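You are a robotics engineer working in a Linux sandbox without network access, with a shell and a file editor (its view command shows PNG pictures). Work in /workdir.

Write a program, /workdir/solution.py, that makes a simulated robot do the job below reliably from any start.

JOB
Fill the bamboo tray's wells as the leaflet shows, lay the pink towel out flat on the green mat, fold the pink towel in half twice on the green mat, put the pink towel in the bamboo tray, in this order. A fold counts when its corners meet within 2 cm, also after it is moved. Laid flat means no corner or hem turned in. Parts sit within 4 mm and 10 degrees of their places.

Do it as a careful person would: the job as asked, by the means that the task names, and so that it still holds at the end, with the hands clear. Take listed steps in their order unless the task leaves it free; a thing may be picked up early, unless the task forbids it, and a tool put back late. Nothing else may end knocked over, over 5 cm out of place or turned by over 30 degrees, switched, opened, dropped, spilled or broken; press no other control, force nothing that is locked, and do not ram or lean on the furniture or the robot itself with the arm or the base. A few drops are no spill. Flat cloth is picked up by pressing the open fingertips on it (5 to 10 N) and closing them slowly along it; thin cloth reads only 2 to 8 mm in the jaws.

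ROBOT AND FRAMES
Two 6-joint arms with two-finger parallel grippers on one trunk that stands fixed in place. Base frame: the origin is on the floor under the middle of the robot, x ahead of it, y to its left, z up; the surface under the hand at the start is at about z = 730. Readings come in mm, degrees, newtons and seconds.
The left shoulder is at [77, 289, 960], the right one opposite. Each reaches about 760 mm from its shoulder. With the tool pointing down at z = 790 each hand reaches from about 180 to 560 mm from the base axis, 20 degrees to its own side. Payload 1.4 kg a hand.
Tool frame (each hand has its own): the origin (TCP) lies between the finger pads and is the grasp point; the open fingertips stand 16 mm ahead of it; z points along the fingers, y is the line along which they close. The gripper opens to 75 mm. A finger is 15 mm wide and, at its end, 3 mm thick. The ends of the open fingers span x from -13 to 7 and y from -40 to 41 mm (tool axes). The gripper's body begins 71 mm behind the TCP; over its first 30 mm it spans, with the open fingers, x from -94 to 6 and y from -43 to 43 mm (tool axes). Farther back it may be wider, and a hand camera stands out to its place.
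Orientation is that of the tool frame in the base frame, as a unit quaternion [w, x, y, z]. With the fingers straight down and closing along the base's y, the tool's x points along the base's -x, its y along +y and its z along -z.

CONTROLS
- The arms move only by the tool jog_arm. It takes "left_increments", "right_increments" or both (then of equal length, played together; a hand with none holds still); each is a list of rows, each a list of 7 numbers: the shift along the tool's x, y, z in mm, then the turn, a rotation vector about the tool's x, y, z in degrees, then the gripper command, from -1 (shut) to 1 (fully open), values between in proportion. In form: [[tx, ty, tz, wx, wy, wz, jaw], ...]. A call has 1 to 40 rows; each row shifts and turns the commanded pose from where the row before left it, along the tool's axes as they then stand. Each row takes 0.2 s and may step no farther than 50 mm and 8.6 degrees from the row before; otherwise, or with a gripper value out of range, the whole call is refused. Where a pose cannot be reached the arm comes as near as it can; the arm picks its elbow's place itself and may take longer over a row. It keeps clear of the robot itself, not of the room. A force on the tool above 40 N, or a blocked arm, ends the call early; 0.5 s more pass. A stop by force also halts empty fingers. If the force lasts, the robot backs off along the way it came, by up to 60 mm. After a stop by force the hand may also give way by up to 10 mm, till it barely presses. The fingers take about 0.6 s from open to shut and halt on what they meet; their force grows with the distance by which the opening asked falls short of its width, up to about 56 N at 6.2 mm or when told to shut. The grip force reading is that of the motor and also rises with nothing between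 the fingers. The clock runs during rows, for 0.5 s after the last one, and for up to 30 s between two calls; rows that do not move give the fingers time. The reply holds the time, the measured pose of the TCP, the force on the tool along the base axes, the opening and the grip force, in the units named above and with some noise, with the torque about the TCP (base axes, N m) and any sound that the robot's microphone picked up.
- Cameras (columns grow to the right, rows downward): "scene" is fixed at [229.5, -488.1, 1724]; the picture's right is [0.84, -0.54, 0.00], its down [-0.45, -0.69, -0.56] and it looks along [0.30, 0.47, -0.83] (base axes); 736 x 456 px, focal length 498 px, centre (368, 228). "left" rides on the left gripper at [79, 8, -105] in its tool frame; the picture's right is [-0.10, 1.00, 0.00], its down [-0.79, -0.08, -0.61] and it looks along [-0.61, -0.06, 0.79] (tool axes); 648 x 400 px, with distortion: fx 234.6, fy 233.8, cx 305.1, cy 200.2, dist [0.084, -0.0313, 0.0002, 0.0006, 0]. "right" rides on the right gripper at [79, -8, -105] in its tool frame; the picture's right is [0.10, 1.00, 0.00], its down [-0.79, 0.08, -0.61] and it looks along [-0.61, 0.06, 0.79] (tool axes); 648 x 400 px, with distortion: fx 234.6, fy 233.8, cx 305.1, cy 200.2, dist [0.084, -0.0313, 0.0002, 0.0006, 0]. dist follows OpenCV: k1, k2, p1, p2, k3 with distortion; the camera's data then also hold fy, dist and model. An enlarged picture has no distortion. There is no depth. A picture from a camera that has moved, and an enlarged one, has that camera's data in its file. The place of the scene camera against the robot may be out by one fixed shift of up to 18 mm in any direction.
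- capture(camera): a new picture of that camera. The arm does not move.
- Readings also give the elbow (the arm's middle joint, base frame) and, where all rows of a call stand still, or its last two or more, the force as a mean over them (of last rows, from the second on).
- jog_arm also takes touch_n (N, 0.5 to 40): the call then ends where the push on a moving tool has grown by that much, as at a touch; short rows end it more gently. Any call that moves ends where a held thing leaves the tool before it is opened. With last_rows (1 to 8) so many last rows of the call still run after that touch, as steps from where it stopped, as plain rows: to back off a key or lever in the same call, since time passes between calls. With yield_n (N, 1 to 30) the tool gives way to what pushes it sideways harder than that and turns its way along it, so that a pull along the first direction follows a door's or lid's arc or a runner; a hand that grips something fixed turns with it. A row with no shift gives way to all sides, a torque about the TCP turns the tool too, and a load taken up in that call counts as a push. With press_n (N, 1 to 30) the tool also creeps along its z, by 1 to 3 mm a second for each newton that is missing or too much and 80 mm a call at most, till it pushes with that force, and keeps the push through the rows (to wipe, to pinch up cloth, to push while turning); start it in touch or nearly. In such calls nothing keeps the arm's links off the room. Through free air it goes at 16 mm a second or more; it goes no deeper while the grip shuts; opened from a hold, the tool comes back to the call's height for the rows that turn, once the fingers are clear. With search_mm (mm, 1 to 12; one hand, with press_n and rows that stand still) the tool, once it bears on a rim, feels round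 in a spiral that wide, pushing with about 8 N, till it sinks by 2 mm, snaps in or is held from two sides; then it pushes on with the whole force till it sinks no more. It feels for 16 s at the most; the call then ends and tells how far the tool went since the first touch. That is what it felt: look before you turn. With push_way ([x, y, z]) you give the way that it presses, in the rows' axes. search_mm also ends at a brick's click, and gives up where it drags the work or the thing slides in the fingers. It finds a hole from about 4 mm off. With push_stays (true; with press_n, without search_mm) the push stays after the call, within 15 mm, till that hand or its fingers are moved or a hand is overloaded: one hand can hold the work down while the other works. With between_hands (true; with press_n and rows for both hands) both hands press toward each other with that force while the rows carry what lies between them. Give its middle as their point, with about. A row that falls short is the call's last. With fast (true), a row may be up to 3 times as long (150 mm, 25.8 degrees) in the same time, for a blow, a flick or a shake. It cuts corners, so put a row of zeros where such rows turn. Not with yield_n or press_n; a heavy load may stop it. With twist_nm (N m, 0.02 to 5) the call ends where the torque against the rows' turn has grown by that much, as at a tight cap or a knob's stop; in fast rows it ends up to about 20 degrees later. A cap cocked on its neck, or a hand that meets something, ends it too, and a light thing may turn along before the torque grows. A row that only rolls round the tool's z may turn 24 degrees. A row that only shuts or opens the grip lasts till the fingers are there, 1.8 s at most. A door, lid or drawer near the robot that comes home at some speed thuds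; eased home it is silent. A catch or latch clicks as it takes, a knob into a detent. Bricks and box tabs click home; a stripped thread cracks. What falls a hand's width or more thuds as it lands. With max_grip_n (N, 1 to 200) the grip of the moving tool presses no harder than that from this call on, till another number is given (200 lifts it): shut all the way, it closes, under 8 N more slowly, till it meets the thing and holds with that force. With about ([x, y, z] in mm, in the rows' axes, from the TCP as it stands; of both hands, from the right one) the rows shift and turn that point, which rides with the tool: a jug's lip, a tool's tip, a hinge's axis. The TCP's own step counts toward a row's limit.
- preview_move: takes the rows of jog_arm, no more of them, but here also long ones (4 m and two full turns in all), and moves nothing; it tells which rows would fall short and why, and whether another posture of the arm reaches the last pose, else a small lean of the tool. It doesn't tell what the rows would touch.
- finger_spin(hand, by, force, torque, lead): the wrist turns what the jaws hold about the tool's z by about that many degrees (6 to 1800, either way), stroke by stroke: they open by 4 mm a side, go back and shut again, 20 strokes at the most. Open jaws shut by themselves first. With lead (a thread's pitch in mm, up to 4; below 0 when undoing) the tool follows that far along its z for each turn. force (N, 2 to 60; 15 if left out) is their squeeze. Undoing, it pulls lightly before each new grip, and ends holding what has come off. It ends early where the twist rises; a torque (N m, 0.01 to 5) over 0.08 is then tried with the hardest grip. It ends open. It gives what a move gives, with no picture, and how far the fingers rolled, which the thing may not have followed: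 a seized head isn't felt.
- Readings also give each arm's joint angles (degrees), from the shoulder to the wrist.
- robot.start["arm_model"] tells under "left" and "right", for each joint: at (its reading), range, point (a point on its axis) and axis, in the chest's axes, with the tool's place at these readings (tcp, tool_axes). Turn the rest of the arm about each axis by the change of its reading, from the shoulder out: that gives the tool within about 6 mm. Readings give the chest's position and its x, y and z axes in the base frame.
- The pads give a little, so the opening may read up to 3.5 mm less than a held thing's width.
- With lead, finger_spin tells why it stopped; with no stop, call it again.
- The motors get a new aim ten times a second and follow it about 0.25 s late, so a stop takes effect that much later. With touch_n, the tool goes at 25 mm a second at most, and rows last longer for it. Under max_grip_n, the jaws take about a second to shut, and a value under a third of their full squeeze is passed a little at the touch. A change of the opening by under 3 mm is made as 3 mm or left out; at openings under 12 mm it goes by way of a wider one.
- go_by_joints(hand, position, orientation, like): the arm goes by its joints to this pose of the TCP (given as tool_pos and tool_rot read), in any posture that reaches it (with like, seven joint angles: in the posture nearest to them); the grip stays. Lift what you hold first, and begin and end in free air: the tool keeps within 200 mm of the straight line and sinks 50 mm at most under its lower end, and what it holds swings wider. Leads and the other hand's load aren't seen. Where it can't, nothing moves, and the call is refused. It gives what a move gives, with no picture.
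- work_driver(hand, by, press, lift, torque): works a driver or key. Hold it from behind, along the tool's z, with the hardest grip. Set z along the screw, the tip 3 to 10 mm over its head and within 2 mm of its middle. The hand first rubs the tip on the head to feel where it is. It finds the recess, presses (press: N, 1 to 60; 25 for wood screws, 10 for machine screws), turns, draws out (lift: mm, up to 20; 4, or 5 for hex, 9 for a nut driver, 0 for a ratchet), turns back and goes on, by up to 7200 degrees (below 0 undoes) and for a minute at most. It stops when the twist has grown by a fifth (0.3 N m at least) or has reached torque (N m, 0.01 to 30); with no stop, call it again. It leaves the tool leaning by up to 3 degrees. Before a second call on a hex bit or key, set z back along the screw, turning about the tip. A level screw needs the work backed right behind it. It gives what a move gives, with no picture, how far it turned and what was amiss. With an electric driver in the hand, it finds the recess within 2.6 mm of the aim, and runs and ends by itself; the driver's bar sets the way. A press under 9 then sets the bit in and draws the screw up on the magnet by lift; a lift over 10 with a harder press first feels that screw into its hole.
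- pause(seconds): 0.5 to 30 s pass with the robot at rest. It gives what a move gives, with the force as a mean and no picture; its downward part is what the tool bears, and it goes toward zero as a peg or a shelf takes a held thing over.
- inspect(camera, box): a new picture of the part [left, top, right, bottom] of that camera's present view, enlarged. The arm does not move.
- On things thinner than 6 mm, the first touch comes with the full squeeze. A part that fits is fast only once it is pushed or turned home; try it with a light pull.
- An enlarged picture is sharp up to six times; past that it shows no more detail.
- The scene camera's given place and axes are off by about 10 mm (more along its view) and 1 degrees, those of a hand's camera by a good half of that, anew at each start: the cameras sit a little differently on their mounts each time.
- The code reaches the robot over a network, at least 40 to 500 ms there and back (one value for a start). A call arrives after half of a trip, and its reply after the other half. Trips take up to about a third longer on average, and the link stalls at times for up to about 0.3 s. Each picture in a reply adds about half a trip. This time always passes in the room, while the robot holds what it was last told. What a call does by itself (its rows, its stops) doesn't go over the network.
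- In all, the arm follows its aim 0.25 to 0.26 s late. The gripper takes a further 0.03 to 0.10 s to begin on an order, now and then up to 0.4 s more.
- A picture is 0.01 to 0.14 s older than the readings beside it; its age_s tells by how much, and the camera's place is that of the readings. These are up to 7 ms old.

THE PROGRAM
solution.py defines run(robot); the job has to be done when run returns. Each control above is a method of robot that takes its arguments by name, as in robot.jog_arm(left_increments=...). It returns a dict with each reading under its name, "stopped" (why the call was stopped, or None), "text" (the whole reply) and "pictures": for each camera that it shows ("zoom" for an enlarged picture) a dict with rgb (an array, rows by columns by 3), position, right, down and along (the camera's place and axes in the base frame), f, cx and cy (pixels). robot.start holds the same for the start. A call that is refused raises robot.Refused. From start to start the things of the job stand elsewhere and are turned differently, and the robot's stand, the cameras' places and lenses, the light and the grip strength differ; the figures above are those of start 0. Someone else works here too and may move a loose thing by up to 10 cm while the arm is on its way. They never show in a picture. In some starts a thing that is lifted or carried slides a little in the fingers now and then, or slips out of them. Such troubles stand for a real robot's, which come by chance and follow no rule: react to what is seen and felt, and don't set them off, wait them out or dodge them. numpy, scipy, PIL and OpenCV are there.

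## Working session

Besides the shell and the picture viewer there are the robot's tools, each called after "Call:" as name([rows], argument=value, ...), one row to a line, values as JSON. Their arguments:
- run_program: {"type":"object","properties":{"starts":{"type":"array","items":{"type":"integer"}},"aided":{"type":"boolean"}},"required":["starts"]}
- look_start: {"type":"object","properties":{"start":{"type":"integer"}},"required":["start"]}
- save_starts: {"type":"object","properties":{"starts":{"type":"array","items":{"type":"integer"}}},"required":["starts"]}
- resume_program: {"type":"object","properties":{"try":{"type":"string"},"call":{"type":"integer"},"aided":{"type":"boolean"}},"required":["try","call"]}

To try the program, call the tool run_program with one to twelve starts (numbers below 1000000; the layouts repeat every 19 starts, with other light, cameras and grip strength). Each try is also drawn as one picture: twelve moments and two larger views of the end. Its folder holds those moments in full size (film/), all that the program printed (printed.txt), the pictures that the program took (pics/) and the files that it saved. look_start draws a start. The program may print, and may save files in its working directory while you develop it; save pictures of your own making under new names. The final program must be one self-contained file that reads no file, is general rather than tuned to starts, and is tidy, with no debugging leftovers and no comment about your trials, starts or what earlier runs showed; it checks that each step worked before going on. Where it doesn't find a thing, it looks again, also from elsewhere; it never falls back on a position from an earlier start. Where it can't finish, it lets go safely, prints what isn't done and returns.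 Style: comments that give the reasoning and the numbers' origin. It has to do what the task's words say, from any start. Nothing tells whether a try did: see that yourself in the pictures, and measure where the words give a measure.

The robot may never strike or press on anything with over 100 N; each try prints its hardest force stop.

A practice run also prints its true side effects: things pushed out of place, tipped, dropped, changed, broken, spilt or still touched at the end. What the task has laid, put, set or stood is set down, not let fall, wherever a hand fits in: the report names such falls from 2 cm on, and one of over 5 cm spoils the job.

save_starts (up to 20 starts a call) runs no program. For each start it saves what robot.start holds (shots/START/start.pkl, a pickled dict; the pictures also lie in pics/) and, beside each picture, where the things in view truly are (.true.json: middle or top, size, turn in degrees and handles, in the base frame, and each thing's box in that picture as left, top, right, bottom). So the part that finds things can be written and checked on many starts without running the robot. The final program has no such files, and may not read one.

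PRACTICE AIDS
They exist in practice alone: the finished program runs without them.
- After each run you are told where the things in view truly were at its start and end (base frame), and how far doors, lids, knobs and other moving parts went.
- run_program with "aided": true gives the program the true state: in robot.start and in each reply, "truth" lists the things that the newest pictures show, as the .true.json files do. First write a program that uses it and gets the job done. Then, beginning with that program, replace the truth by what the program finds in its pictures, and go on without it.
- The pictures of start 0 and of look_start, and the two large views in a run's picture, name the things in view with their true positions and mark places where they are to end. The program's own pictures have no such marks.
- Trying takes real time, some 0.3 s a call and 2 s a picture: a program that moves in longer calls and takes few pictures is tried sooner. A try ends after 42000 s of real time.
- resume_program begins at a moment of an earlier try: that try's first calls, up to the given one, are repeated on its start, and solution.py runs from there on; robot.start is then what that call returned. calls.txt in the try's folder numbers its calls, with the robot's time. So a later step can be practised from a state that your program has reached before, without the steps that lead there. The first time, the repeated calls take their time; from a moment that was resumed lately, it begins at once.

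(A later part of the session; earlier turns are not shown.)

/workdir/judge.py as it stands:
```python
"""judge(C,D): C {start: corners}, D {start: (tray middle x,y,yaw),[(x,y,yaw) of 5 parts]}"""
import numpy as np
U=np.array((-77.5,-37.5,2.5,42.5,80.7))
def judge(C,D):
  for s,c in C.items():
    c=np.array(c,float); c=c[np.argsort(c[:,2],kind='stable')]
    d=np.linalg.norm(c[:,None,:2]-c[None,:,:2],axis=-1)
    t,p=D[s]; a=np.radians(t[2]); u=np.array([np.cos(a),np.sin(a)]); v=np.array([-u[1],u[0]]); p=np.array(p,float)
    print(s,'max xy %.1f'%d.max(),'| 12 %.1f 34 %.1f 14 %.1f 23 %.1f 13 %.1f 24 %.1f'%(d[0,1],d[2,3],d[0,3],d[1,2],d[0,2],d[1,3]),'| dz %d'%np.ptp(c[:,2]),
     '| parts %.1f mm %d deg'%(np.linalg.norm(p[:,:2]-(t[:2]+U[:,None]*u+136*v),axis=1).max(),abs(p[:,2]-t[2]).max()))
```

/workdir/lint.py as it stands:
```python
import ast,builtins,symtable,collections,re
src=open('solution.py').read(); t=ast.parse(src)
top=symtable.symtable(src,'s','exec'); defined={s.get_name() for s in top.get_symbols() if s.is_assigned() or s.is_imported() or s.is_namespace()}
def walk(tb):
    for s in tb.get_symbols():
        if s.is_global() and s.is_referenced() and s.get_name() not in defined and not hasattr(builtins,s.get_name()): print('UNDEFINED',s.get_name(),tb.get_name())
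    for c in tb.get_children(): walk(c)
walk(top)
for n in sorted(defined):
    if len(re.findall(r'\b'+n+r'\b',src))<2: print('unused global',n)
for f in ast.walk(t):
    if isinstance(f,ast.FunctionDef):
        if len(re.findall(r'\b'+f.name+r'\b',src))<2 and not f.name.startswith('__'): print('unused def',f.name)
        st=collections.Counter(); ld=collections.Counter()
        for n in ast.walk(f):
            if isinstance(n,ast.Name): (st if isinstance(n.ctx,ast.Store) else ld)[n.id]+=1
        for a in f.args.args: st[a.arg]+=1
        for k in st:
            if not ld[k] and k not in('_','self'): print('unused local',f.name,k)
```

Call:
run_program(starts=[225,226,227,228,229,230,231,232,233,234,235,236])

```text
start 225: the program ran to its end; ended at 630 s after 310 calls; force stops 0; side effects: none; picture: runs/122_start225/film.png
truly, at the start (base frame, mm): base coat bottle middle [435.0, -255.0, 772.0], turned -90.0 degrees; colour coat bottle middle [370.0, -205.0, 772.0], turned -90.0 degrees; gloss coat bottle middle [305.0, -155.0, 772.0], turned -90.0 degrees; nail oil bottle middle [440.0, -155.0, 772.0], turned -90.0 degrees; sanding block middle [300.0, -253.0, 772.0], turned -90.0 degrees; pink towel middle [381.0, 297.0, 754.0], its own corners [[427.0, 390.0, 733.0], [326.0, 299.0, 733.0], [277.0, 234.0, 733.0], [517.0, 355.0, 736.0]], 26% lying open; green mat top [510.0, 115.0, 730.0], turned 90.0 degrees; bamboo tray top [374.0, -205.0, 735.0], turned -90.0 degrees; bamboo tray middle [400.0, -205.0, 743.0], turned -90.0 degrees; leaflet middle [719.0, 133.0, 863.0], turned -87.0 degrees; swatch stick middle [474.0, -418.0, 748.0], turned 89.0 degrees
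truly, at the end (base frame, mm): base coat bottle middle [537.0, -127.0, 775.0], turned -90.0 degrees; colour coat bottle middle [537.0, -167.0, 775.0], turned -90.0 degrees; gloss coat bottle middle [537.0, -208.0, 775.0], turned -90.0 degrees; nail oil bottle middle [537.0, -248.0, 775.0], turned -90.0 degrees; sanding block middle [536.0, -286.0, 775.0], turned -90.0 degrees; pink towel middle [382.0, -205.0, 747.0], its own corners [[481.0, -135.0, 741.0], [481.0, -139.0, 750.0], [475.0, -143.0, 756.0], [472.0, -143.0, 738.0]], 25% lying open; green mat top [510.0, 115.0, 730.0], turned 90.0 degrees; bamboo tray top [374.0, -205.0, 735.0], turned -90.0 degrees; swatch stick middle [474.0, -418.0, 748.0], turned 89.0 degrees; swatch stick middle [508.0, -418.0, 748.0], turned 90.0 degrees; bamboo tray middle [400.0, -205.0, 743.0], turned -90.0 degrees; swatch stick middle [542.0, -418.0, 748.0], turned 91.0 degrees; stick rest middle [560.0, -420.0, 737.0], turned -90.0 degrees; swatch stick middle [579.0, -418.0, 748.0], turned 89.0 degrees; swatch stick middle [613.0, -418.0, 748.0], turned 90.0 degrees; fan stand middle [525.0, -635.0, 762.0], turned -90.0 degrees
The towel lies flat.
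It is folded once.
It is folded twice.
In the tray, the corners are 10 mm apart.
The job is done.

start 226: the program ran to its end; ended at 1390 s after 574 calls; force stops 0; side effects: none; picture: runs/122_start226/film.png
truly, at the start (base frame, mm): base coat bottle middle [485.0, -355.0, 772.0], turned -90.0 degrees; colour coat bottle middle [420.0, -305.0, 772.0], turned -90.0 degrees; gloss coat bottle middle [355.0, -255.0, 772.0], turned -90.0 degrees; nail oil bottle middle [490.0, -255.0, 772.0], turned -90.0 degrees; sanding block middle [350.0, -353.0, 772.0], turned -90.0 degrees; pink towel middle [507.0, 227.0, 752.0], its own corners [[587.0, 304.0, 733.0], [468.0, 242.0, 732.0], [396.0, 168.0, 733.0], [655.0, 241.0, 733.0]], 28% lying open; green mat top [560.0, 15.0, 730.0], turned 90.0 degrees; bamboo tray top [423.0, -305.0, 735.0], turned -90.0 degrees; swatch stick middle [524.0, -518.0, 748.0], turned 89.0 degrees; bamboo tray middle [450.0, -305.0, 743.0], turned -90.0 degrees; swatch stick middle [558.0, -518.0, 748.0], turned 90.0 degrees; swatch stick middle [591.0, -518.0, 748.0], turned 91.0 degrees; stick rest middle [610.0, -520.0, 737.0], turned -90.0 degrees; swatch stick middle [629.0, -518.0, 748.0], turned 89.0 degrees
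truly, at the end (base frame, mm): base coat bottle middle [587.0, -227.0, 775.0], turned -90.0 degrees; colour coat bottle middle [585.0, -267.0, 775.0], turned -90.0 degrees; gloss coat bottle middle [586.0, -307.0, 775.0], turned -90.0 degrees; nail oil bottle middle [586.0, -346.0, 775.0], turned -90.0 degrees; sanding block middle [585.0, -385.0, 775.0], turned -90.0 degrees; pink towel middle [441.0, -298.0, 747.0], its own corners [[533.0, -234.0, 738.0], [533.0, -235.0, 760.0], [548.0, -237.0, 747.0], [537.0, -226.0, 745.0]], 26% lying open; green mat top [560.0, 15.0, 730.0], turned 90.0 degrees; bamboo tray top [424.0, -305.0, 735.0], turned -90.0 degrees; bamboo tray middle [450.0, -305.0, 743.0], turned -90.0 degrees; swatch stick middle [524.0, -518.0, 748.0], turned 89.0 degrees; swatch stick middle [558.0, -518.0, 748.0], turned 90.0 degrees; swatch stick middle [591.0, -518.0, 748.0], turned 91.0 degrees
The towel lies flat.
It is folded once.
The towel lies flat.
It is folded once.
The towel lies flat.
It is folded once.
It is folded twice.
In the tray, the corners are 16 mm apart.
The job is done.

start 227: the program ran to its end; ended at 1898 s after 899 calls; force stops 0; side effects: none; picture: runs/122_start227/film.png
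truly, at the start (base frame, mm): base coat bottle middle [385.0, -205.0, 772.0], turned -90.0 degrees; colour coat bottle middle [320.0, -155.0, 772.0], turned -90.0 degrees; gloss coat bottle middle [255.0, -105.0, 772.0], turned -90.0 degrees; nail oil bottle middle [390.0, -105.0, 772.0], turned -90.0 degrees; sanding block middle [250.0, -203.0, 772.0], turned -90.0 degrees; pink towel middle [319.0, 370.0, 753.0], its own corners [[370.0, 462.0, 733.0], [262.0, 378.0, 732.0], [214.0, 286.0, 733.0], [482.0, 399.0, 733.0]], 31% lying open; green mat top [460.0, 165.0, 730.0], turned 90.0 degrees; bamboo tray top [324.0, -155.0, 735.0], turned -90.0 degrees; bamboo tray middle [350.0, -155.0, 743.0], turned -90.0 degrees; swatch stick middle [424.0, -368.0, 748.0], turned 89.0 degrees; swatch stick middle [458.0, -368.0, 748.0], turned 90.0 degrees; swatch stick middle [492.0, -368.0, 748.0], turned 91.0 degrees
truly, at the end (base frame, mm): base coat bottle middle [487.0, -77.0, 775.0], turned -90.0 degrees; colour coat bottle middle [487.0, -118.0, 775.0], turned -91.0 degrees; gloss coat bottle middle [486.0, -157.0, 775.0], turned -88.0 degrees; nail oil bottle middle [485.0, -198.0, 775.0], turned -90.0 degrees; sanding block middle [486.0, -235.0, 775.0], turned -90.0 degrees; pink towel middle [334.0, -155.0, 747.0], its own corners [[435.0, -87.0, 751.0], [436.0, -86.0, 746.0], [430.0, -90.0, 738.0], [427.0, -95.0, 760.0]], 26% lying open; green mat top [460.0, 165.0, 730.0], turned 90.0 degrees; bamboo tray top [324.0, -155.0, 735.0], turned -90.0 degrees; swatch stick middle [424.0, -368.0, 748.0], turned 89.0 degrees; swatch stick middle [458.0, -368.0, 748.0], turned 90.0 degrees; swatch stick middle [492.0, -368.0, 748.0], turned 91.0 degrees; stick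 rest middle [510.0, -370.0, 737.0], turned -90.0 degrees; swatch stick middle [529.0, -368.0, 748.0], turned 89.0 degrees; bamboo tray middle [350.0, -155.0, 743.0], turned -90.0 degrees; fan stand middle [475.0, -585.0, 762.0], turned -90.0 degrees; swatch stick middle [563.0, -368.0, 748.0], turned 90.0 degrees
The towel lies flat.
It is folded once.
A move was broken off (the way is out of the right arm's reach); the next look shows what has come of it.
The towel lies flat.
It is folded once.
It is folded twice.
In the tray, the corners are 14 mm apart.
The job is done.

start 228: the program ran to its end; ended at 658 s after 361 calls; force stops 0; side effects: none; picture: runs/122_start228/film.png
truly, at the start (base frame, mm): base coat bottle middle [485.0, -305.0, 772.0], turned -90.0 degrees; colour coat bottle middle [420.0, -255.0, 772.0], turned -90.0 degrees; gloss coat bottle middle [355.0, -205.0, 772.0], turned -90.0 degrees; nail oil bottle middle [490.0, -205.0, 772.0], turned -90.0 degrees; sanding block middle [350.0, -303.0, 772.0], turned -90.0 degrees; pink towel middle [453.0, 240.0, 753.0], its own corners [[498.0, 336.0, 733.0], [398.0, 247.0, 733.0], [351.0, 171.0, 733.0], [616.0, 284.0, 733.0]], 30% lying open; green mat top [560.0, 65.0, 730.0], turned 90.0 degrees; bamboo tray top [423.0, -255.0, 735.0], turned -90.0 degrees; swatch stick middle [524.0, -468.0, 748.0], turned 89.0 degrees; swatch stick middle [558.0, -468.0, 748.0], turned 90.0 degrees; bamboo tray middle [450.0, -255.0, 743.0], turned -90.0 degrees; swatch stick middle [591.0, -468.0, 748.0], turned 91.0 degrees; stick rest middle [610.0, -470.0, 737.0], turned -90.0 degrees; swatch stick middle [629.0, -468.0, 748.0], turned 89.0 degrees; fan stand middle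 [575.0, -685.0, 762.0], turned -90.0 degrees
truly, at the end (base frame, mm): base coat bottle middle [587.0, -178.0, 775.0], turned -90.0 degrees; colour coat bottle middle [587.0, -217.0, 775.0], turned -90.0 degrees; gloss coat bottle middle [587.0, -257.0, 775.0], turned -90.0 degrees; nail oil bottle middle [587.0, -298.0, 775.0], turned -90.0 degrees; sanding block middle [587.0, -334.0, 775.0], turned -90.0 degrees; pink towel middle [439.0, -261.0, 747.0], its own corners [[530.0, -178.0, 740.0], [522.0, -178.0, 752.0], [520.0, -181.0, 757.0], [520.0, -183.0, 738.0]], 26% lying open; green mat top [560.0, 65.0, 730.0], turned 90.0 degrees; bamboo tray top [424.0, -255.0, 735.0], turned -90.0 degrees; swatch stick middle [524.0, -468.0, 748.0], turned 89.0 degrees; bamboo tray middle [450.0, -255.0, 743.0], turned -90.0 degrees; swatch stick middle [558.0, -468.0, 748.0], turned 90.0 degrees; swatch stick middle [591.0, -468.0, 748.0], turned 91.0 degrees; stick rest middle [610.0, -470.0, 737.0], turned -90.0 degrees; swatch stick middle [629.0, -468.0, 748.0], turned 89.0 degrees
The towel lies flat.
It is folded once.
It is folded twice.
In the tray, the corners are 12 mm apart.
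The job is done.

start 229: the program ran to its end; ended at 991 s after 530 calls; force stops 0; side effects: none; picture: runs/122_start229/film.png
truly, at the start (base frame, mm): base coat bottle middle [385.0, -205.0, 772.0], turned -90.0 degrees; colour coat bottle middle [320.0, -155.0, 772.0], turned -90.0 degrees; gloss coat bottle middle [255.0, -105.0, 772.0], turned -90.0 degrees; nail oil bottle middle [390.0, -105.0, 772.0], turned -90.0 degrees; sanding block middle [250.0, -203.0, 772.0], turned -90.0 degrees; pink towel middle [406.0, 389.0, 754.0], its own corners [[463.0, 478.0, 733.0], [352.0, 400.0, 733.0], [303.0, 321.0, 733.0], [552.0, 417.0, 733.0]], 27% lying open; green mat top [460.0, 165.0, 730.0], turned 90.0 degrees; bamboo tray top [324.0, -155.0, 735.0], turned -90.0 degrees; bamboo tray middle [350.0, -155.0, 743.0], turned -90.0 degrees; swatch stick middle [424.0, -368.0, 748.0], turned 89.0 degrees; swatch stick middle [458.0, -368.0, 748.0], turned 90.0 degrees; leaflet middle [697.0, 117.0, 863.0], turned -89.0 degrees; swatch stick middle [492.0, -368.0, 748.0], turned 91.0 degrees
truly, at the end (base frame, mm): base coat bottle middle [485.0, -77.0, 775.0], turned -90.0 degrees; colour coat bottle middle [487.0, -117.0, 775.0], turned -90.0 degrees; gloss coat bottle middle [487.0, -157.0, 775.0], turned -90.0 degrees; nail oil bottle middle [486.0, -197.0, 775.0], turned -90.0 degrees; sanding block middle [485.0, -235.0, 775.0], turned -90.0 degrees; pink towel middle [339.0, -145.0, 747.0], its own corners [[430.0, -85.0, 758.0], [434.0, -80.0, 738.0], [443.0, -81.0, 743.0], [437.0, -79.0, 750.0]], 25% lying open; green mat top [460.0, 165.0, 730.0], turned 90.0 degrees; bamboo tray top [324.0, -155.0, 735.0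], turned -90.0 degrees; swatch stick middle [424.0, -368.0, 748.0], turned 89.0 degrees; swatch stick middle [458.0, -368.0, 748.0], turned 90.0 degrees; swatch stick middle [492.0, -368.0, 748.0], turned 91.0 degrees; stick rest middle [510.0, -370.0, 737.0], turned -90.0 degrees; swatch stick middle [529.0, -368.0, 748.0], turned 89.0 degrees; bamboo tray middle [350.0, -155.0, 743.0], turned -90.0 degrees; fan stand middle [475.0, -585.0, 762.0], turned -90.0 degrees; swatch stick middle [563.0, -368.0, 748.0], turned 90.0 degrees
The towel lies flat.
It is folded once.
It is folded twice.
In the tray, the corners are 14 mm apart.
The job is done.

start 230: the program ran to its end; ended at 995 s after 519 calls; force stops 0; side effects: none; picture: runs/122_start230/film.png
truly, at the start (base frame, mm): base coat bottle middle [435.0, -405.0, 772.0], turned -90.0 degrees; colour coat bottle middle [370.0, -355.0, 772.0], turned -90.0 degrees; gloss coat bottle middle [305.0, -305.0, 772.0], turned -90.0 degrees; nail oil bottle middle [440.0, -305.0, 772.0], turned -90.0 degrees; sanding block middle [300.0, -403.0, 772.0], turned -90.0 degrees; pink towel middle [510.0, 143.0, 754.0], its own corners [[581.0, 228.0, 733.0], [466.0, 157.0, 733.0], [403.0, 98.0, 735.0], [661.0, 161.0, 738.0]], 28% lying open; green mat top [510.0, -35.0, 730.0], turned 90.0 degrees; bamboo tray top [373.0, -355.0, 735.0], turned -90.0 degrees; swatch stick middle [474.0, -568.0, 748.0], turned 89.0 degrees; bamboo tray middle [400.0, -355.0, 743.0], turned -90.0 degrees; swatch stick middle [508.0, -568.0, 748.0], turned 90.0 degrees; swatch stick middle [541.0, -568.0, 748.0], turned 91.0 degrees; stick rest middle [560.0, -570.0, 737.0], turned -90.0 degrees; swatch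 stick middle [579.0, -568.0, 748.0], turned 89.0 degrees
truly, at the end (base frame, mm): base coat bottle middle [536.0, -278.0, 775.0], turned -90.0 degrees; colour coat bottle middle [535.0, -316.0, 775.0], turned -90.0 degrees; gloss coat bottle middle [535.0, -357.0, 775.0], turned -90.0 degrees; nail oil bottle middle [537.0, -397.0, 775.0], turned -94.0 degrees; sanding block middle [536.0, -435.0, 775.0], turned -90.0 degrees; pink towel middle [383.0, -345.0, 747.0], its own corners [[484.0, -283.0, 750.0], [485.0, -284.0, 744.0], [483.0, -291.0, 738.0], [480.0, -296.0, 756.0]], 26% lying open; green mat top [510.0, -35.0, 730.0], turned 90.0 degrees; bamboo tray top [374.0, -355.0, 735.0], turned -90.0 degrees; bamboo tray middle [400.0, -355.0, 743.0], turned -90.0 degrees; swatch stick middle [474.0, -568.0, 748.0], turned 89.0 degrees; swatch stick middle [508.0, -568.0, 748.0], turned 90.0 degrees; swatch stick middle [541.0, -568.0, 748.0], turned 91.0 degrees; stick rest middle [560.0, -570.0, 737.0], turned -90.0 degrees; swatch stick middle [579.0, -568.0, 748.0], turned 89.0 degrees
The towel lies flat.
It is folded once.
The towel lies flat.
It is folded once.
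It is folded twice.
In the tray, the corners are 14 mm apart.
The job is done.

start 231: the program ran to its end; ended at 1767 s after 821 calls; force stops 0; side effects: none; picture: runs/122_start231/film.png
truly, at the start (base frame, mm): base coat bottle middle [485.0, -405.0, 772.0], turned -90.0 degrees; colour coat bottle middle [420.0, -355.0, 772.0], turned -90.0 degrees; gloss coat bottle middle [355.0, -305.0, 772.0], turned -90.0 degrees; nail oil bottle middle [490.0, -305.0, 772.0], turned -90.0 degrees; sanding block middle [350.0, -403.0, 772.0], turned -90.0 degrees; pink towel middle [564.0, 188.0, 754.0], its own corners [[634.0, 271.0, 733.0], [517.0, 205.0, 734.0], [454.0, 159.0, 733.0], [714.0, 190.0, 733.0]], 27% lying open; green mat top [560.0, -35.0, 730.0], turned 90.0 degrees; bamboo tray top [423.0, -355.0, 735.0], turned -90.0 degrees; swatch stick middle [524.0, -568.0, 748.0], turned 89.0 degrees; bamboo tray middle [450.0, -355.0, 743.0], turned -90.0 degrees; swatch stick middle [558.0, -568.0, 748.0], turned 90.0 degrees; swatch stick middle [591.0, -568.0, 748.0], turned 91.0 degrees
truly, at the end (base frame, mm): base coat bottle middle [587.0, -278.0, 775.0], turned -87.0 degrees; colour coat bottle middle [587.0, -317.0, 775.0], turned -90.0 degrees; gloss coat bottle middle [587.0, -358.0, 775.0], turned -90.0 degrees; nail oil bottle middle [587.0, -398.0, 775.0], turned -90.0 degrees; sanding block middle [586.0, -435.0, 775.0], turned -90.0 degrees; pink towel middle [441.0, -352.0, 747.0], its own corners [[540.0, -284.0, 750.0], [543.0, -284.0, 745.0], [537.0, -287.0, 738.0], [532.0, -295.0, 758.0]], 25% lying open; green mat top [560.0, -35.0, 730.0], turned 90.0 degrees; bamboo tray top [424.0, -355.0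, 735.0], turned -90.0 degrees; bamboo tray middle [450.0, -355.0, 743.0], turned -90.0 degrees; swatch stick middle [524.0, -568.0, 748.0], turned 89.0 degrees; swatch stick middle [558.0, -568.0, 748.0], turned 90.0 degrees; swatch stick middle [591.0, -568.0, 748.0], turned 91.0 degrees
The towel lies flat.
It is folded once.
The towel lies flat.
It is folded once.
It is folded twice.
In the tray, the corners are 20 mm apart.
The towel lies flat.
It is folded once.
It is folded twice.
In the tray, the corners are 16 mm apart.
The job is done.

start 232: the program ran to its end; ended at 1687 s after 771 calls; force stops 0; side effects: none; picture: runs/122_start232/film.png
truly, at the start (base frame, mm): base coat bottle middle [378.0, -283.0, 772.0], turned -175.0 degrees; colour coat bottle middle [422.0, -214.0, 772.0], turned -175.0 degrees; gloss coat bottle middle [466.0, -145.0, 772.0], turned -175.0 degrees; nail oil bottle middle [479.0, -279.0, 772.0], turned -175.0 degrees; sanding block middle [368.0, -149.0, 772.0], turned -175.0 degrees; pink towel middle [493.0, 240.0, 751.0], its own corners [[572.0, 317.0, 733.0], [453.0, 256.0, 732.0], [382.0, 179.0, 733.0], [642.0, 247.0, 733.0]], 29% lying open; green mat top [510.0, 15.0, 730.0], turned 90.0 degrees; bamboo tray top [423.0, -217.0, 735.0], turned -175.0 degrees; swatch stick middle [474.0, -518.0, 748.0], turned 89.0 degrees; swatch stick middle [508.0, -518.0, 748.0], turned 90.0 degrees; bamboo tray middle [425.0, -244.0, 743.0], turned -175.0 degrees; swatch stick middle [542.0, -518.0, 748.0], turned 91.0 degrees; stick rest middle [560.0, -520.0, 737.0], turned -90.0 degrees; swatch stick middle [579.0, -518.0, 748.0], turned 89.0 degrees; swatch stick middle [613.0, -518.0,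 748.0], turned 90.0 degrees; leaflet middle [724.0, 47.0, 863.0], turned -103.0 degrees
truly, at the end (base frame, mm): base coat bottle middle [514.0, -373.0, 775.0], turned -175.0 degrees; colour coat bottle middle [474.0, -376.0, 775.0], turned -175.0 degrees; gloss coat bottle middle [435.0, -379.0, 775.0], turned -175.0 degrees; nail oil bottle middle [395.0, -384.0, 775.0], turned -175.0 degrees; sanding block middle [358.0, -387.0, 775.0], turned -175.0 degrees; pink towel middle [420.0, -229.0, 748.0], its own corners [[501.0, -304.0, 756.0], [491.0, -319.0, 738.0], [507.0, -308.0, 739.0], [506.0, -322.0, 748.0]], 26% lying open; green mat top [510.0, 15.0, 730.0], turned 90.0 degrees; bamboo tray top [423.0, -217.0, 735.0], turned -175.0 degrees; bamboo tray middle [425.0, -244.0, 743.0], turned -175.0 degrees; swatch stick middle [474.0, -518.0, 748.0], turned 89.0 degrees; swatch stick middle [508.0, -518.0, 748.0], turned 90.0 degrees; swatch stick middle [542.0, -518.0, 748.0], turned 91.0 degrees; stick rest middle [560.0, -520.0, 737.0], turned -90.0 degrees; swatch stick middle [579.0, -518.0, 748.0], turned 89.0 degrees; swatch stick middle [613.0, -518.0, 748.0], turned 90.0 degrees
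The towel lies flat.
It is folded once.
The towel lies flat.
The towel lies flat.
The towel lies flat.
It is folded once.
It is folded twice.
In the tray, the corners are 16 mm apart.
The job is done.

start 233: the program ran to its end; ended at 631 s after 318 calls; force stops 0; side effects: none; picture: runs/122_start233/film.png
truly, at the start (base frame, mm): base coat bottle middle [461.0, -335.0, 772.0], turned -175.0 degrees; colour coat bottle middle [506.0, -266.0, 772.0], turned -175.0 degrees; gloss coat bottle middle [550.0, -197.0, 772.0], turned -175.0 degrees; nail oil bottle middle [561.0, -332.0, 772.0], turned -175.0 degrees; sanding block middle [452.0, -200.0, 772.0], turned -175.0 degrees; pink towel middle [548.0, 156.0, 753.0], its own corners [[587.0, 258.0, 733.0], [492.0, 160.0, 733.0], [445.0, 90.0, 733.0], [692.0, 205.0, 734.0]], 28% lying open; green mat top [560.0, -35.0, 730.0], turned 90.0 degrees; bamboo tray top [506.0, -270.0, 735.0], turned -175.0 degrees; swatch stick middle [524.0, -568.0, 748.0], turned 89.0 degrees; bamboo tray middle [508.0, -296.0, 743.0], turned -175.0 degrees; swatch stick middle [558.0, -568.0, 748.0], turned 90.0 degrees; swatch stick middle [591.0, -568.0, 748.0], turned 91.0 degrees; stick rest middle [610.0, -570.0, 737.0], turned -90.0 degrees
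truly, at the end (base frame, mm): base coat bottle middle [598.0, -426.0, 775.0], turned -175.0 degrees; colour coat bottle middle [557.0, -429.0, 775.0], turned -175.0 degrees; gloss coat bottle middle [518.0, -433.0, 775.0], turned -176.0 degrees; nail oil bottle middle [476.0, -434.0, 775.0], turned -177.0 degrees; sanding block middle [439.0, -439.0, 775.0], turned -175.0 degrees; pink towel middle [508.0, -277.0, 748.0], its own corners [[597.0, -359.0, 741.0], [595.0, -357.0, 749.0], [589.0, -355.0, 755.0], [583.0, -362.0, 738.0]], 26% lying open; green mat top [560.0, -35.0, 730.0], turned 90.0 degrees; bamboo tray top [506.0, -270.0, 735.0], turned -175.0 degrees; bamboo tray middle [508.0, -296.0, 743.0], turned -175.0 degrees; swatch stick middle [524.0, -568.0, 748.0], turned 89.0 degrees; swatch stick middle [558.0, -568.0, 748.0], turned 90.0 degrees; swatch stick middle [591.0, -568.0, 748.0], turned 91.0 degrees
The towel lies flat.
It is folded once.
It is folded twice.
In the tray, the corners are 9 mm apart.
The job is done.

start 234: the program ran to its end; ended at 961 s after 473 calls; force stops 0; side effects: none; picture: runs/122_start234/film.png
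truly, at the start (base frame, mm): base coat bottle middle [535.0, -405.0, 772.0], turned -90.0 degrees; colour coat bottle middle [470.0, -355.0, 772.0], turned -90.0 degrees; gloss coat bottle middle [405.0, -305.0, 772.0], turned -90.0 degrees; nail oil bottle middle [540.0, -305.0, 772.0], turned -90.0 degrees; sanding block middle [400.0, -403.0, 772.0], turned -90.0 degrees; pink towel middle [584.0, 148.0, 753.0], its own corners [[656.0, 228.0, 733.0], [540.0, 166.0, 733.0], [472.0, 119.0, 733.0], [735.0, 155.0, 733.0]], 28% lying open; green mat top [610.0, -35.0, 730.0], turned 90.0 degrees; bamboo tray top [473.0, -355.0, 735.0], turned -90.0 degrees; bamboo tray middle [500.0, -355.0, 743.0], turned -90.0 degrees; swatch stick middle [574.0, -568.0, 748.0], turned 89.0 degrees
truly, at the end (base frame, mm): base coat bottle middle [635.0, -276.0, 775.0], turned -90.0 degrees; colour coat bottle middle [636.0, -317.0, 775.0], turned -90.0 degrees; gloss coat bottle middle [635.0, -357.0, 775.0], turned -90.0 degrees; nail oil bottle middle [637.0, -397.0, 775.0], turned -90.0 degrees; sanding block middle [637.0, -435.0, 775.0], turned -89.0 degrees; pink towel middle [492.0, -350.0, 747.0], its own corners [[588.0, -279.0, 750.0], [593.0, -279.0, 745.0], [585.0, -283.0, 738.0], [585.0, -289.0, 760.0]], 26% lying open; green mat top [610.0, -35.0, 730.0], turned 90.0 degrees; bamboo tray top [474.0, -355.0, 735.0], turned -90.0 degrees; bamboo tray middle [500.0, -355.0, 743.0], turned -90.0 degrees; swatch stick middle [574.0, -568.0, 748.0], turned 89.0 degrees
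The towel lies flat.
It is folded once.
The towel lies flat.
It is folded once.
It is folded twice.
In the tray, the corners are 14 mm apart.
The job is done.

start 235: the program ran to its end; ended at 3508 s after 1537 calls; force stops 0; side effects: none; picture: runs/122_start235/film.png
truly, at the start (base frame, mm): base coat bottle middle [501.0, -246.0, 772.0], turned -76.0 degrees; colour coat bottle middle [426.0, -213.0, 772.0], turned -76.0 degrees; gloss coat bottle middle [351.0, -181.0, 772.0], turned -76.0 degrees; nail oil bottle middle [481.0, -148.0, 772.0], turned -76.0 degrees; sanding block middle [370.0, -277.0, 772.0], turned -76.0 degrees; pink towel middle [501.0, 299.0, 754.0], its own corners [[580.0, 365.0, 733.0], [453.0, 321.0, 733.0], [381.0, 274.0, 733.0], [647.0, 277.0, 737.0]], 26% lying open; green mat top [560.0, 65.0, 730.0], turned 90.0 degrees; bamboo tray top [429.0, -213.0, 735.0], turned -76.0 degrees; swatch stick middle [524.0, -468.0, 748.0], turned 89.0 degrees; swatch stick middle [558.0, -468.0, 748.0], turned 90.0 degrees; swatch stick middle [591.0, -468.0, 748.0], turned 91.0 degrees; bamboo tray middle [455.0, -206.0, 743.0], turned -76.0 degrees; stick rest middle [610.0, -470.0, 737.0], turned -90.0 degrees; swatch stick middle [629.0, -468.0, 748.0], turned 89.0 degrees; fan stand middle [575.0, -685.0, 762.0], turned -90.0 degrees
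truly, at the end (base frame, mm): base coat bottle middle [567.0, -97.0, 775.0], turned -75.0 degrees; colour coat bottle middle [577.0, -136.0, 775.0], turned -75.0 degrees; gloss coat bottle middle [588.0, -174.0, 775.0], turned -76.0 degrees; nail oil bottle middle [598.0, -212.0, 775.0], turned -74.0 degrees; sanding block middle [606.0, -249.0, 775.0], turned -76.0 degrees; pink towel middle [446.0, -206.0, 748.0], its own corners [[516.0, -109.0, 742.0], [522.0, -109.0, 749.0], [512.0, -116.0, 755.0], [517.0, -121.0, 738.0]], 26% lying open; green mat top [560.0, 65.0, 730.0], turned 90.0 degrees; bamboo tray top [429.0, -213.0, 735.0], turned -76.0 degrees; swatch stick middle [524.0, -468.0, 748.0], turned 89.0 degrees; swatch stick middle [558.0, -468.0, 748.0], turned 90.0 degrees; bamboo tray middle [455.0, -206.0, 743.0], turned -76.0 degrees; swatch stick middle [591.0, -468.0, 748.0], turned 91.0 degrees; stick rest middle [610.0, -470.0, 737.0], turned -90.0 degrees
The towel lies flat.
It is folded once.
The towel lies flat.
It is folded once.
The towel lies flat.
It is folded once.
The towel lies flat.
It is folded once.
The towel lies flat.
It is folded once.
The towel lies flat.
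It is folded once.
It is folded twice.
In the tray, the corners are 12 mm apart.
The job is done.

start 236: the program ran to its end; ended at 3762 s after 1695 calls; force stops 0; side effects: none; picture: runs/122_start236/film.png
truly, at the start (base frame, mm): base coat bottle middle [435.0, -128.0, 772.0], turned 161.0 degrees; colour coat bottle middle [504.0, -83.0, 772.0], turned 161.0 degrees; gloss coat bottle middle [572.0, -37.0, 772.0], turned 161.0 degrees; nail oil bottle middle [528.0, -165.0, 772.0], turned 161.0 degrees; sanding block middle [481.0, -1.0, 772.0], turned 161.0 degrees; pink towel middle [535.0, 327.0, 752.0], its own corners [[610.0, 407.0, 733.0], [486.0, 353.0, 734.0], [418.0, 314.0, 733.0], [691.0, 312.0, 734.0]], 29% lying open; green mat top [560.0, 115.0, 730.0], turned 90.0 degrees; bamboo tray top [503.0, -86.0, 735.0], turned 161.0 degrees; swatch stick middle [524.0, -418.0, 748.0], turned 89.0 degrees; swatch stick middle [558.0, -418.0, 748.0], turned 90.0 degrees; swatch stick middle [591.0, -418.0, 748.0], turned 91.0 degrees; stick rest middle [610.0, -420.0, 737.0], turned -90.0 degrees; swatch stick middle [629.0, -418.0, 748.0], turned 89.0 degrees; bamboo tray middle [494.0, -111.0, 743.0], turned 161.0 degrees; fan stand middle [575.0, -635.0, 762.0], turned -90.0 degrees; swatch stick middle [663.0, -418.0, 748.0], turned 90.0 degrees
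truly, at the end (base frame, mm): base coat bottle middle [523.0, -265.0, 775.0], turned 161.0 degrees; colour coat bottle middle [485.0, -253.0, 775.0], turned 161.0 degrees; gloss coat bottle middle [448.0, -240.0, 775.0], turned 159.0 degrees; nail oil bottle middle [410.0, -227.0, 775.0], turned 161.0 degrees; sanding block middle [374.0, -215.0, 775.0], turned 161.0 degrees; pink towel middle [506.0, -92.0, 748.0], its own corners [[519.0, -215.0, 741.0], [522.0, -216.0, 749.0], [530.0, -200.0, 754.0], [510.0, -204.0, 738.0]], 27% lying open; green mat top [560.0, 115.0, 730.0], turned 90.0 degrees; bamboo tray top [503.0, -86.0, 735.0], turned 161.0 degrees; swatch stick middle [524.0, -418.0, 748.0], turned 89.0 degrees; swatch stick middle [558.0, -418.0, 748.0], turned 90.0 degrees; swatch stick middle [591.0, -418.0, 748.0], turned 91.0 degrees; bamboo tray middle [494.0, -111.0, 743.0], turned 161.0 degrees; stick rest middle [610.0, -420.0, 737.0], turned -90.0 degrees; swatch stick middle [629.0, -418.0, 748.0], turned 89.0 degrees
The towel lies flat.
It is folded once.
The towel lies flat.
It is folded once.
It is folded twice.
In the tray, not all corners can be seen.
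The towel lies flat.
It is folded once.
It is folded twice.
In the tray, the corners are 17 mm apart.
The job is done.
```

```bash
cd /workdir && cmp solution.py final_121.txt && cmp solution.py runs/122_start236/solution.py && echo same && cat > ends122.py <<'E'
from judge import judge
judge({225:[[481,-135,741],[481,-139,750],[475,-143,756],[472,-143,738]],
226:[[533,-234,738],[533,-235,760],[548,-237,747],[537,-226,745]],
227:[[435,-87,751],[436,-86,746],[430,-90,738],[427,-95,760]],
228:[[530,-178,740],[522,-178,752],[520,-181,757],[520,-183,738]],
229:[[430,-85,758],[434,-80,738],[443,-81,743],[437,-79,750]],
230:[[484,-283,750],[485,-284,744],[483,-291,738],[480,-296,756]],
231:[[540,-284,750],[543,-284,745],[537,-287,738],[532,-295,758]],
232:[[501,-304,756],[491,-319,738],[507,-308,739],[506,-322,748]],
233:[[597,-359,741],[595,-357,749],[589,-355,755],[583,-362,738]],
234:[[588,-279,750],[593,-279,745],[585,-283,738],[585,-289,760]],
235:[[516,-109,742],[522,-109,749],[512,-116,755],[517,-121,738]],
236:[[519,-215,741],[522,-216,749],[530,-200,754],[510,-204,738]]},
{225:((400,-205,-90),[(537,-127,-90),(537,-167,-90),(537,-208,-90),(537,-248,-90),(536,-286,-90)]),
226:((450,-305,-90),[(587,-227,-90),(585,-267,-90),(586,-307,-90),(586,-346,-90),(585,-385,-90)]),
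227:((350,-155,-90),[(487,-77,-90),(487,-118,-91),(486,-157,-88),(485,-198,-90),(486,-235,-90)]),
228:((450,-255,-90),[(587,-178,-90),(587,-217,-90),(587,-257,-90),(587,-298,-90),(587,-334,-90)]),
229:((350,-155,-90),[(485,-77,-90),(487,-117,-90),(487,-157,-90),(486,-197,-90),(485,-235,-90)]),
230:((400,-355,-90),[(536,-278,-90),(535,-316,-90),(535,-357,-90),(537,-397,-94),(536,-435,-90)]),
231:((450,-355,-90),[(587,-278,-87),(587,-317,-90),(587,-358,-90),(587,-398,-90),(586,-435,-90)]),
232:((425,-244,-175),[(514,-373,-175),(474,-376,-175),(435,-379,-175),(395,-384,-175),(358,-387,-175)]),
233:((508,-296,-175),[(598,-426,-175),(557,-429,-175),(518,-433,-176),(476,-434,-177),(439,-439,-175)]),
234:((500,-355,-90),[(635,-276,-90),(636,-317,-90),(635,-357,-90),(637,-397,-90),(637,-435,-89)]),
235:((455,-206,-76),[(567,-97,-75),(577,-136,-75),(588,-174,-76),(598,-212,-74),(606,-249,-76)]),
236:((494,-111,161),[(523,-265,161),(485,-253,161),(448,-240,159),(410,-227,161),(374,-215,161)])})
E
python3 ends122.py; python3 lint.py; ls runs/122_start236 runs/122_start236/film 2>/dev/null | head -30
```

```text
same
225 max xy 12.0 | 12 12.0 34 7.2 14 3.0 23 4.0 13 9.8 24 10.0 | dz 18 | parts 1.1 mm 0 deg
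226 max xy 15.6 | 12 8.9 34 15.1 14 1.0 23 15.6 13 15.3 24 9.8 | dz 22 | parts 1.5 mm 0 deg
227 max xy 12.7 | 12 7.2 34 11.3 14 5.8 23 1.4 13 5.8 24 12.7 | dz 22 | parts 1.1 mm 2 deg
228 max xy 11.2 | 12 11.2 34 3.6 14 2.0 23 8.0 13 5.4 24 10.4 | dz 19 | parts 2.0 mm 0 deg
229 max xy 13.6 | 12 9.1 34 9.2 14 6.4 23 6.3 13 3.2 24 13.6 | dz 20 | parts 1.2 mm 0 deg
230 max xy 13.6 | 12 7.3 34 13.6 14 5.8 23 1.4 13 8.1 24 13.0 | dz 18 | parts 1.8 mm 4 deg
231 max xy 15.6 | 12 6.7 34 13.6 14 9.4 23 3.0 13 4.2 24 15.6 | dz 20 | parts 1.1 mm 3 deg
232 max xy 19.4 | 12 19.4 34 18.7 14 18.0 23 14.0 13 15.3 24 7.2 | dz 18 | parts 1.6 mm 0 deg
233 max xy 14.3 | 12 14.3 34 6.3 14 9.2 23 2.8 13 13.0 24 8.9 | dz 17 | parts 1.9 mm 2 deg
234 max xy 12.8 | 12 8.9 34 10.4 14 6.0 23 5.0 13 5.0 24 12.8 | dz 22 | parts 1.8 mm 1 deg
235 max xy 13.0 | 12 12.0 34 12.2 14 7.1 23 6.0 13 13.0 24 8.1 | dz 17 | parts 2.5 mm 2 deg
236 max xy 20.4 | 12 14.2 34 17.9 14 20.4 23 3.2 13 17.0 24 18.6 | dz 16 | parts 1.8 mm 2 deg
runs/122_start236:
calls.txt
film
film.png
pics
printed.txt
solution.py

runs/122_start236/film:
00_0s.png
01_83s.png
02_175s.png
03_363s.png
04_698s.png
05_968s.png
06_1196s.png
07_1644s.png
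08_2244s.png
09_2771s.png
10_3242s.png
11_3762s.png
```

View /workdir/runs/122_start236/film.png

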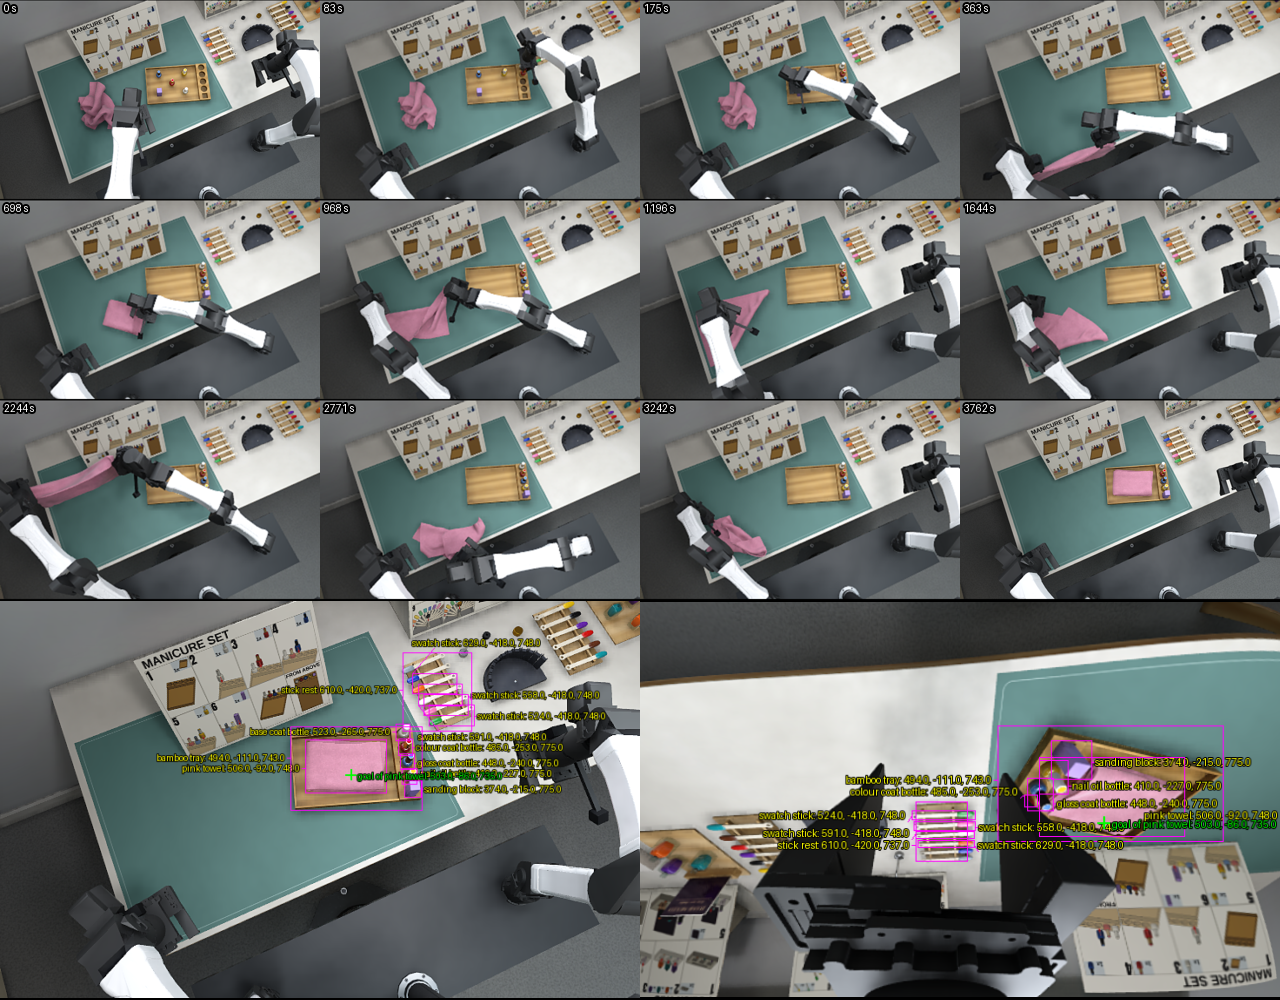

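```bash
cd /workdir && cmp solution.py final_121.txt && echo "identical to final_121" && python3 -m py_compile solution.py && echo compiles && wc -l solution.py && ls -l --time-style=full-iso solution.py && ls -d --time-style=full-iso -l runs/122_* | head -14 && echo "--- file access / aids in solution:" && (grep -nE "open\(|pickle|imread|imwrite|np\.load|np\.save|\"truth\"|'truth'" solution.py || echo none) && ls runs/122_start236
```

```text
identical to final_121
compiles
2597 solution.py
-rw-r--r-- 1 agent agent 137359 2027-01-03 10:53:33.115125509 +0000 solution.py
drwxr-xr-x 4 agent agent 4096 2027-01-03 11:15:43.721916573 +0000 runs/122_start225
drwxr-xr-x 4 agent agent 4096 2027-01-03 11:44:57.845980685 +0000 runs/122_start226
drwxr-xr-x 4 agent agent 4096 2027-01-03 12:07:09.738029365 +0000 runs/122_start227
drwxr-xr-x 4 agent agent 4096 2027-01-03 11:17:15.685919934 +0000 runs/122_start228
drwxr-xr-x 4 agent agent 4096 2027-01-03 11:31:48.821951847 +0000 runs/122_start229
drwxr-xr-x 4 agent agent 4096 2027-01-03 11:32:50.765954111 +0000 runs/122_start230
drwxr-xr-x 4 agent agent 4096 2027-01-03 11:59:16.890012082 +0000 runs/122_start231
drwxr-xr-x 4 agent agent 4096 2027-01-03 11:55:42.374004242 +0000 runs/122_start232
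drwxr-xr-x 4 agent agent 4096 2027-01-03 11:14:19.289913487 +0000 runs/122_start233
drwxr-xr-x 4 agent agent 4096 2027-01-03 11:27:47.113943013 +0000 runs/122_start234
drwxr-xr-x 4 agent agent 4096 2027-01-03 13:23:14.234196193 +0000 runs/122_start235
drwxr-xr-x 4 agent agent 4096 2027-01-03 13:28:02.754206738 +0000 runs/122_start236
--- file access / aids in solution:
none
calls.txt
film
film.png
pics
printed.txt
solution.py
```

```bash
cd /workdir && cat ends122.py | head -80 && python3 ends122.py
```

```text
from judge import judge
judge({225:[[481,-135,741],[481,-139,750],[475,-143,756],[472,-143,738]],
226:[[533,-234,738],[533,-235,760],[548,-237,747],[537,-226,745]],
227:[[435,-87,751],[436,-86,746],[430,-90,738],[427,-95,760]],
228:[[530,-178,740],[522,-178,752],[520,-181,757],[520,-183,738]],
229:[[430,-85,758],[434,-80,738],[443,-81,743],[437,-79,750]],
230:[[484,-283,750],[485,-284,744],[483,-291,738],[480,-296,756]],
231:[[540,-284,750],[543,-284,745],[537,-287,738],[532,-295,758]],
232:[[501,-304,756],[491,-319,738],[507,-308,739],[506,-322,748]],
233:[[597,-359,741],[595,-357,749],[589,-355,755],[583,-362,738]],
234:[[588,-279,750],[593,-279,745],[585,-283,738],[585,-289,760]],
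235:[[516,-109,742],[522,-109,749],[512,-116,755],[517,-121,738]],
236:[[519,-215,741],[522,-216,749],[530,-200,754],[510,-204,738]]},
{225:((400,-205,-90),[(537,-127,-90),(537,-167,-90),(537,-208,-90),(537,-248,-90),(536,-286,-90)]),
226:((450,-305,-90),[(587,-227,-90),(585,-267,-90),(586,-307,-90),(586,-346,-90),(585,-385,-90)]),
227:((350,-155,-90),[(487,-77,-90),(487,-118,-91),(486,-157,-88),(485,-198,-90),(486,-235,-90)]),
228:((450,-255,-90),[(587,-178,-90),(587,-217,-90),(587,-257,-90),(587,-298,-90),(587,-334,-90)]),
229:((350,-155,-90),[(485,-77,-90),(487,-117,-90),(487,-157,-90),(486,-197,-90),(485,-235,-90)]),
230:((400,-355,-90),[(536,-278,-90),(535,-316,-90),(535,-357,-90),(537,-397,-94),(536,-435,-90)]),
231:((450,-355,-90),[(587,-278,-87),(587,-317,-90),(587,-358,-90),(587,-398,-90),(586,-435,-90)]),
232:((425,-244,-175),[(514,-373,-175),(474,-376,-175),(435,-379,-175),(395,-384,-175),(358,-387,-175)]),
233:((508,-296,-175),[(598,-426,-175),(557,-429,-175),(518,-433,-176),(476,-434,-177),(439,-439,-175)]),
234:((500,-355,-90),[(635,-276,-90),(636,-317,-90),(635,-357,-90),(637,-397,-90),(637,-435,-89)]),
235:((455,-206,-76),[(567,-97,-75),(577,-136,-75),(588,-174,-76),(598,-212,-74),(606,-249,-76)]),
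236:((494,-111,161),[(523,-265,161),(485,-253,161),(448,-240,159),(410,-227,161),(374,-215,161)])})
225 max xy 12.0 | 12 12.0 34 7.2 14 3.0 23 4.0 13 9.8 24 10.0 | dz 18 | parts 1.1 mm 0 deg
226 max xy 15.6 | 12 8.9 34 15.1 14 1.0 23 15.6 13 15.3 24 9.8 | dz 22 | parts 1.5 mm 0 deg
227 max xy 12.7 | 12 7.2 34 11.3 14 5.8 23 1.4 13 5.8 24 12.7 | dz 22 | parts 1.1 mm 2 deg
228 max xy 11.2 | 12 11.2 34 3.6 14 2.0 23 8.0 13 5.4 24 10.4 | dz 19 | parts 2.0 mm 0 deg
229 max xy 13.6 | 12 9.1 34 9.2 14 6.4 23 6.3 13 3.2 24 13.6 | dz 20 | parts 1.2 mm 0 deg
230 max xy 13.6 | 12 7.3 34 13.6 14 5.8 23 1.4 13 8.1 24 13.0 | dz 18 | parts 1.8 mm 4 deg
231 max xy 15.6 | 12 6.7 34 13.6 14 9.4 23 3.0 13 4.2 24 15.6 | dz 20 | parts 1.1 mm 3 deg
232 max xy 19.4 | 12 19.4 34 18.7 14 18.0 23 14.0 13 15.3 24 7.2 | dz 18 | parts 1.6 mm 0 deg
233 max xy 14.3 | 12 14.3 34 6.3 14 9.2 23 2.8 13 13.0 24 8.9 | dz 17 | parts 1.9 mm 2 deg
234 max xy 12.8 | 12 8.9 34 10.4 14 6.0 23 5.0 13 5.0 24 12.8 | dz 22 | parts 1.8 mm 1 deg
235 max xy 13.0 | 12 12.0 34 12.2 14 7.1 23 6.0 13 13.0 24 8.1 | dz 17 | parts 2.5 mm 2 deg
236 max xy 20.4 | 12 14.2 34 17.9 14 20.4 23 3.2 13 17.0 24 18.6 | dz 16 | parts 1.8 mm 2 deg
```

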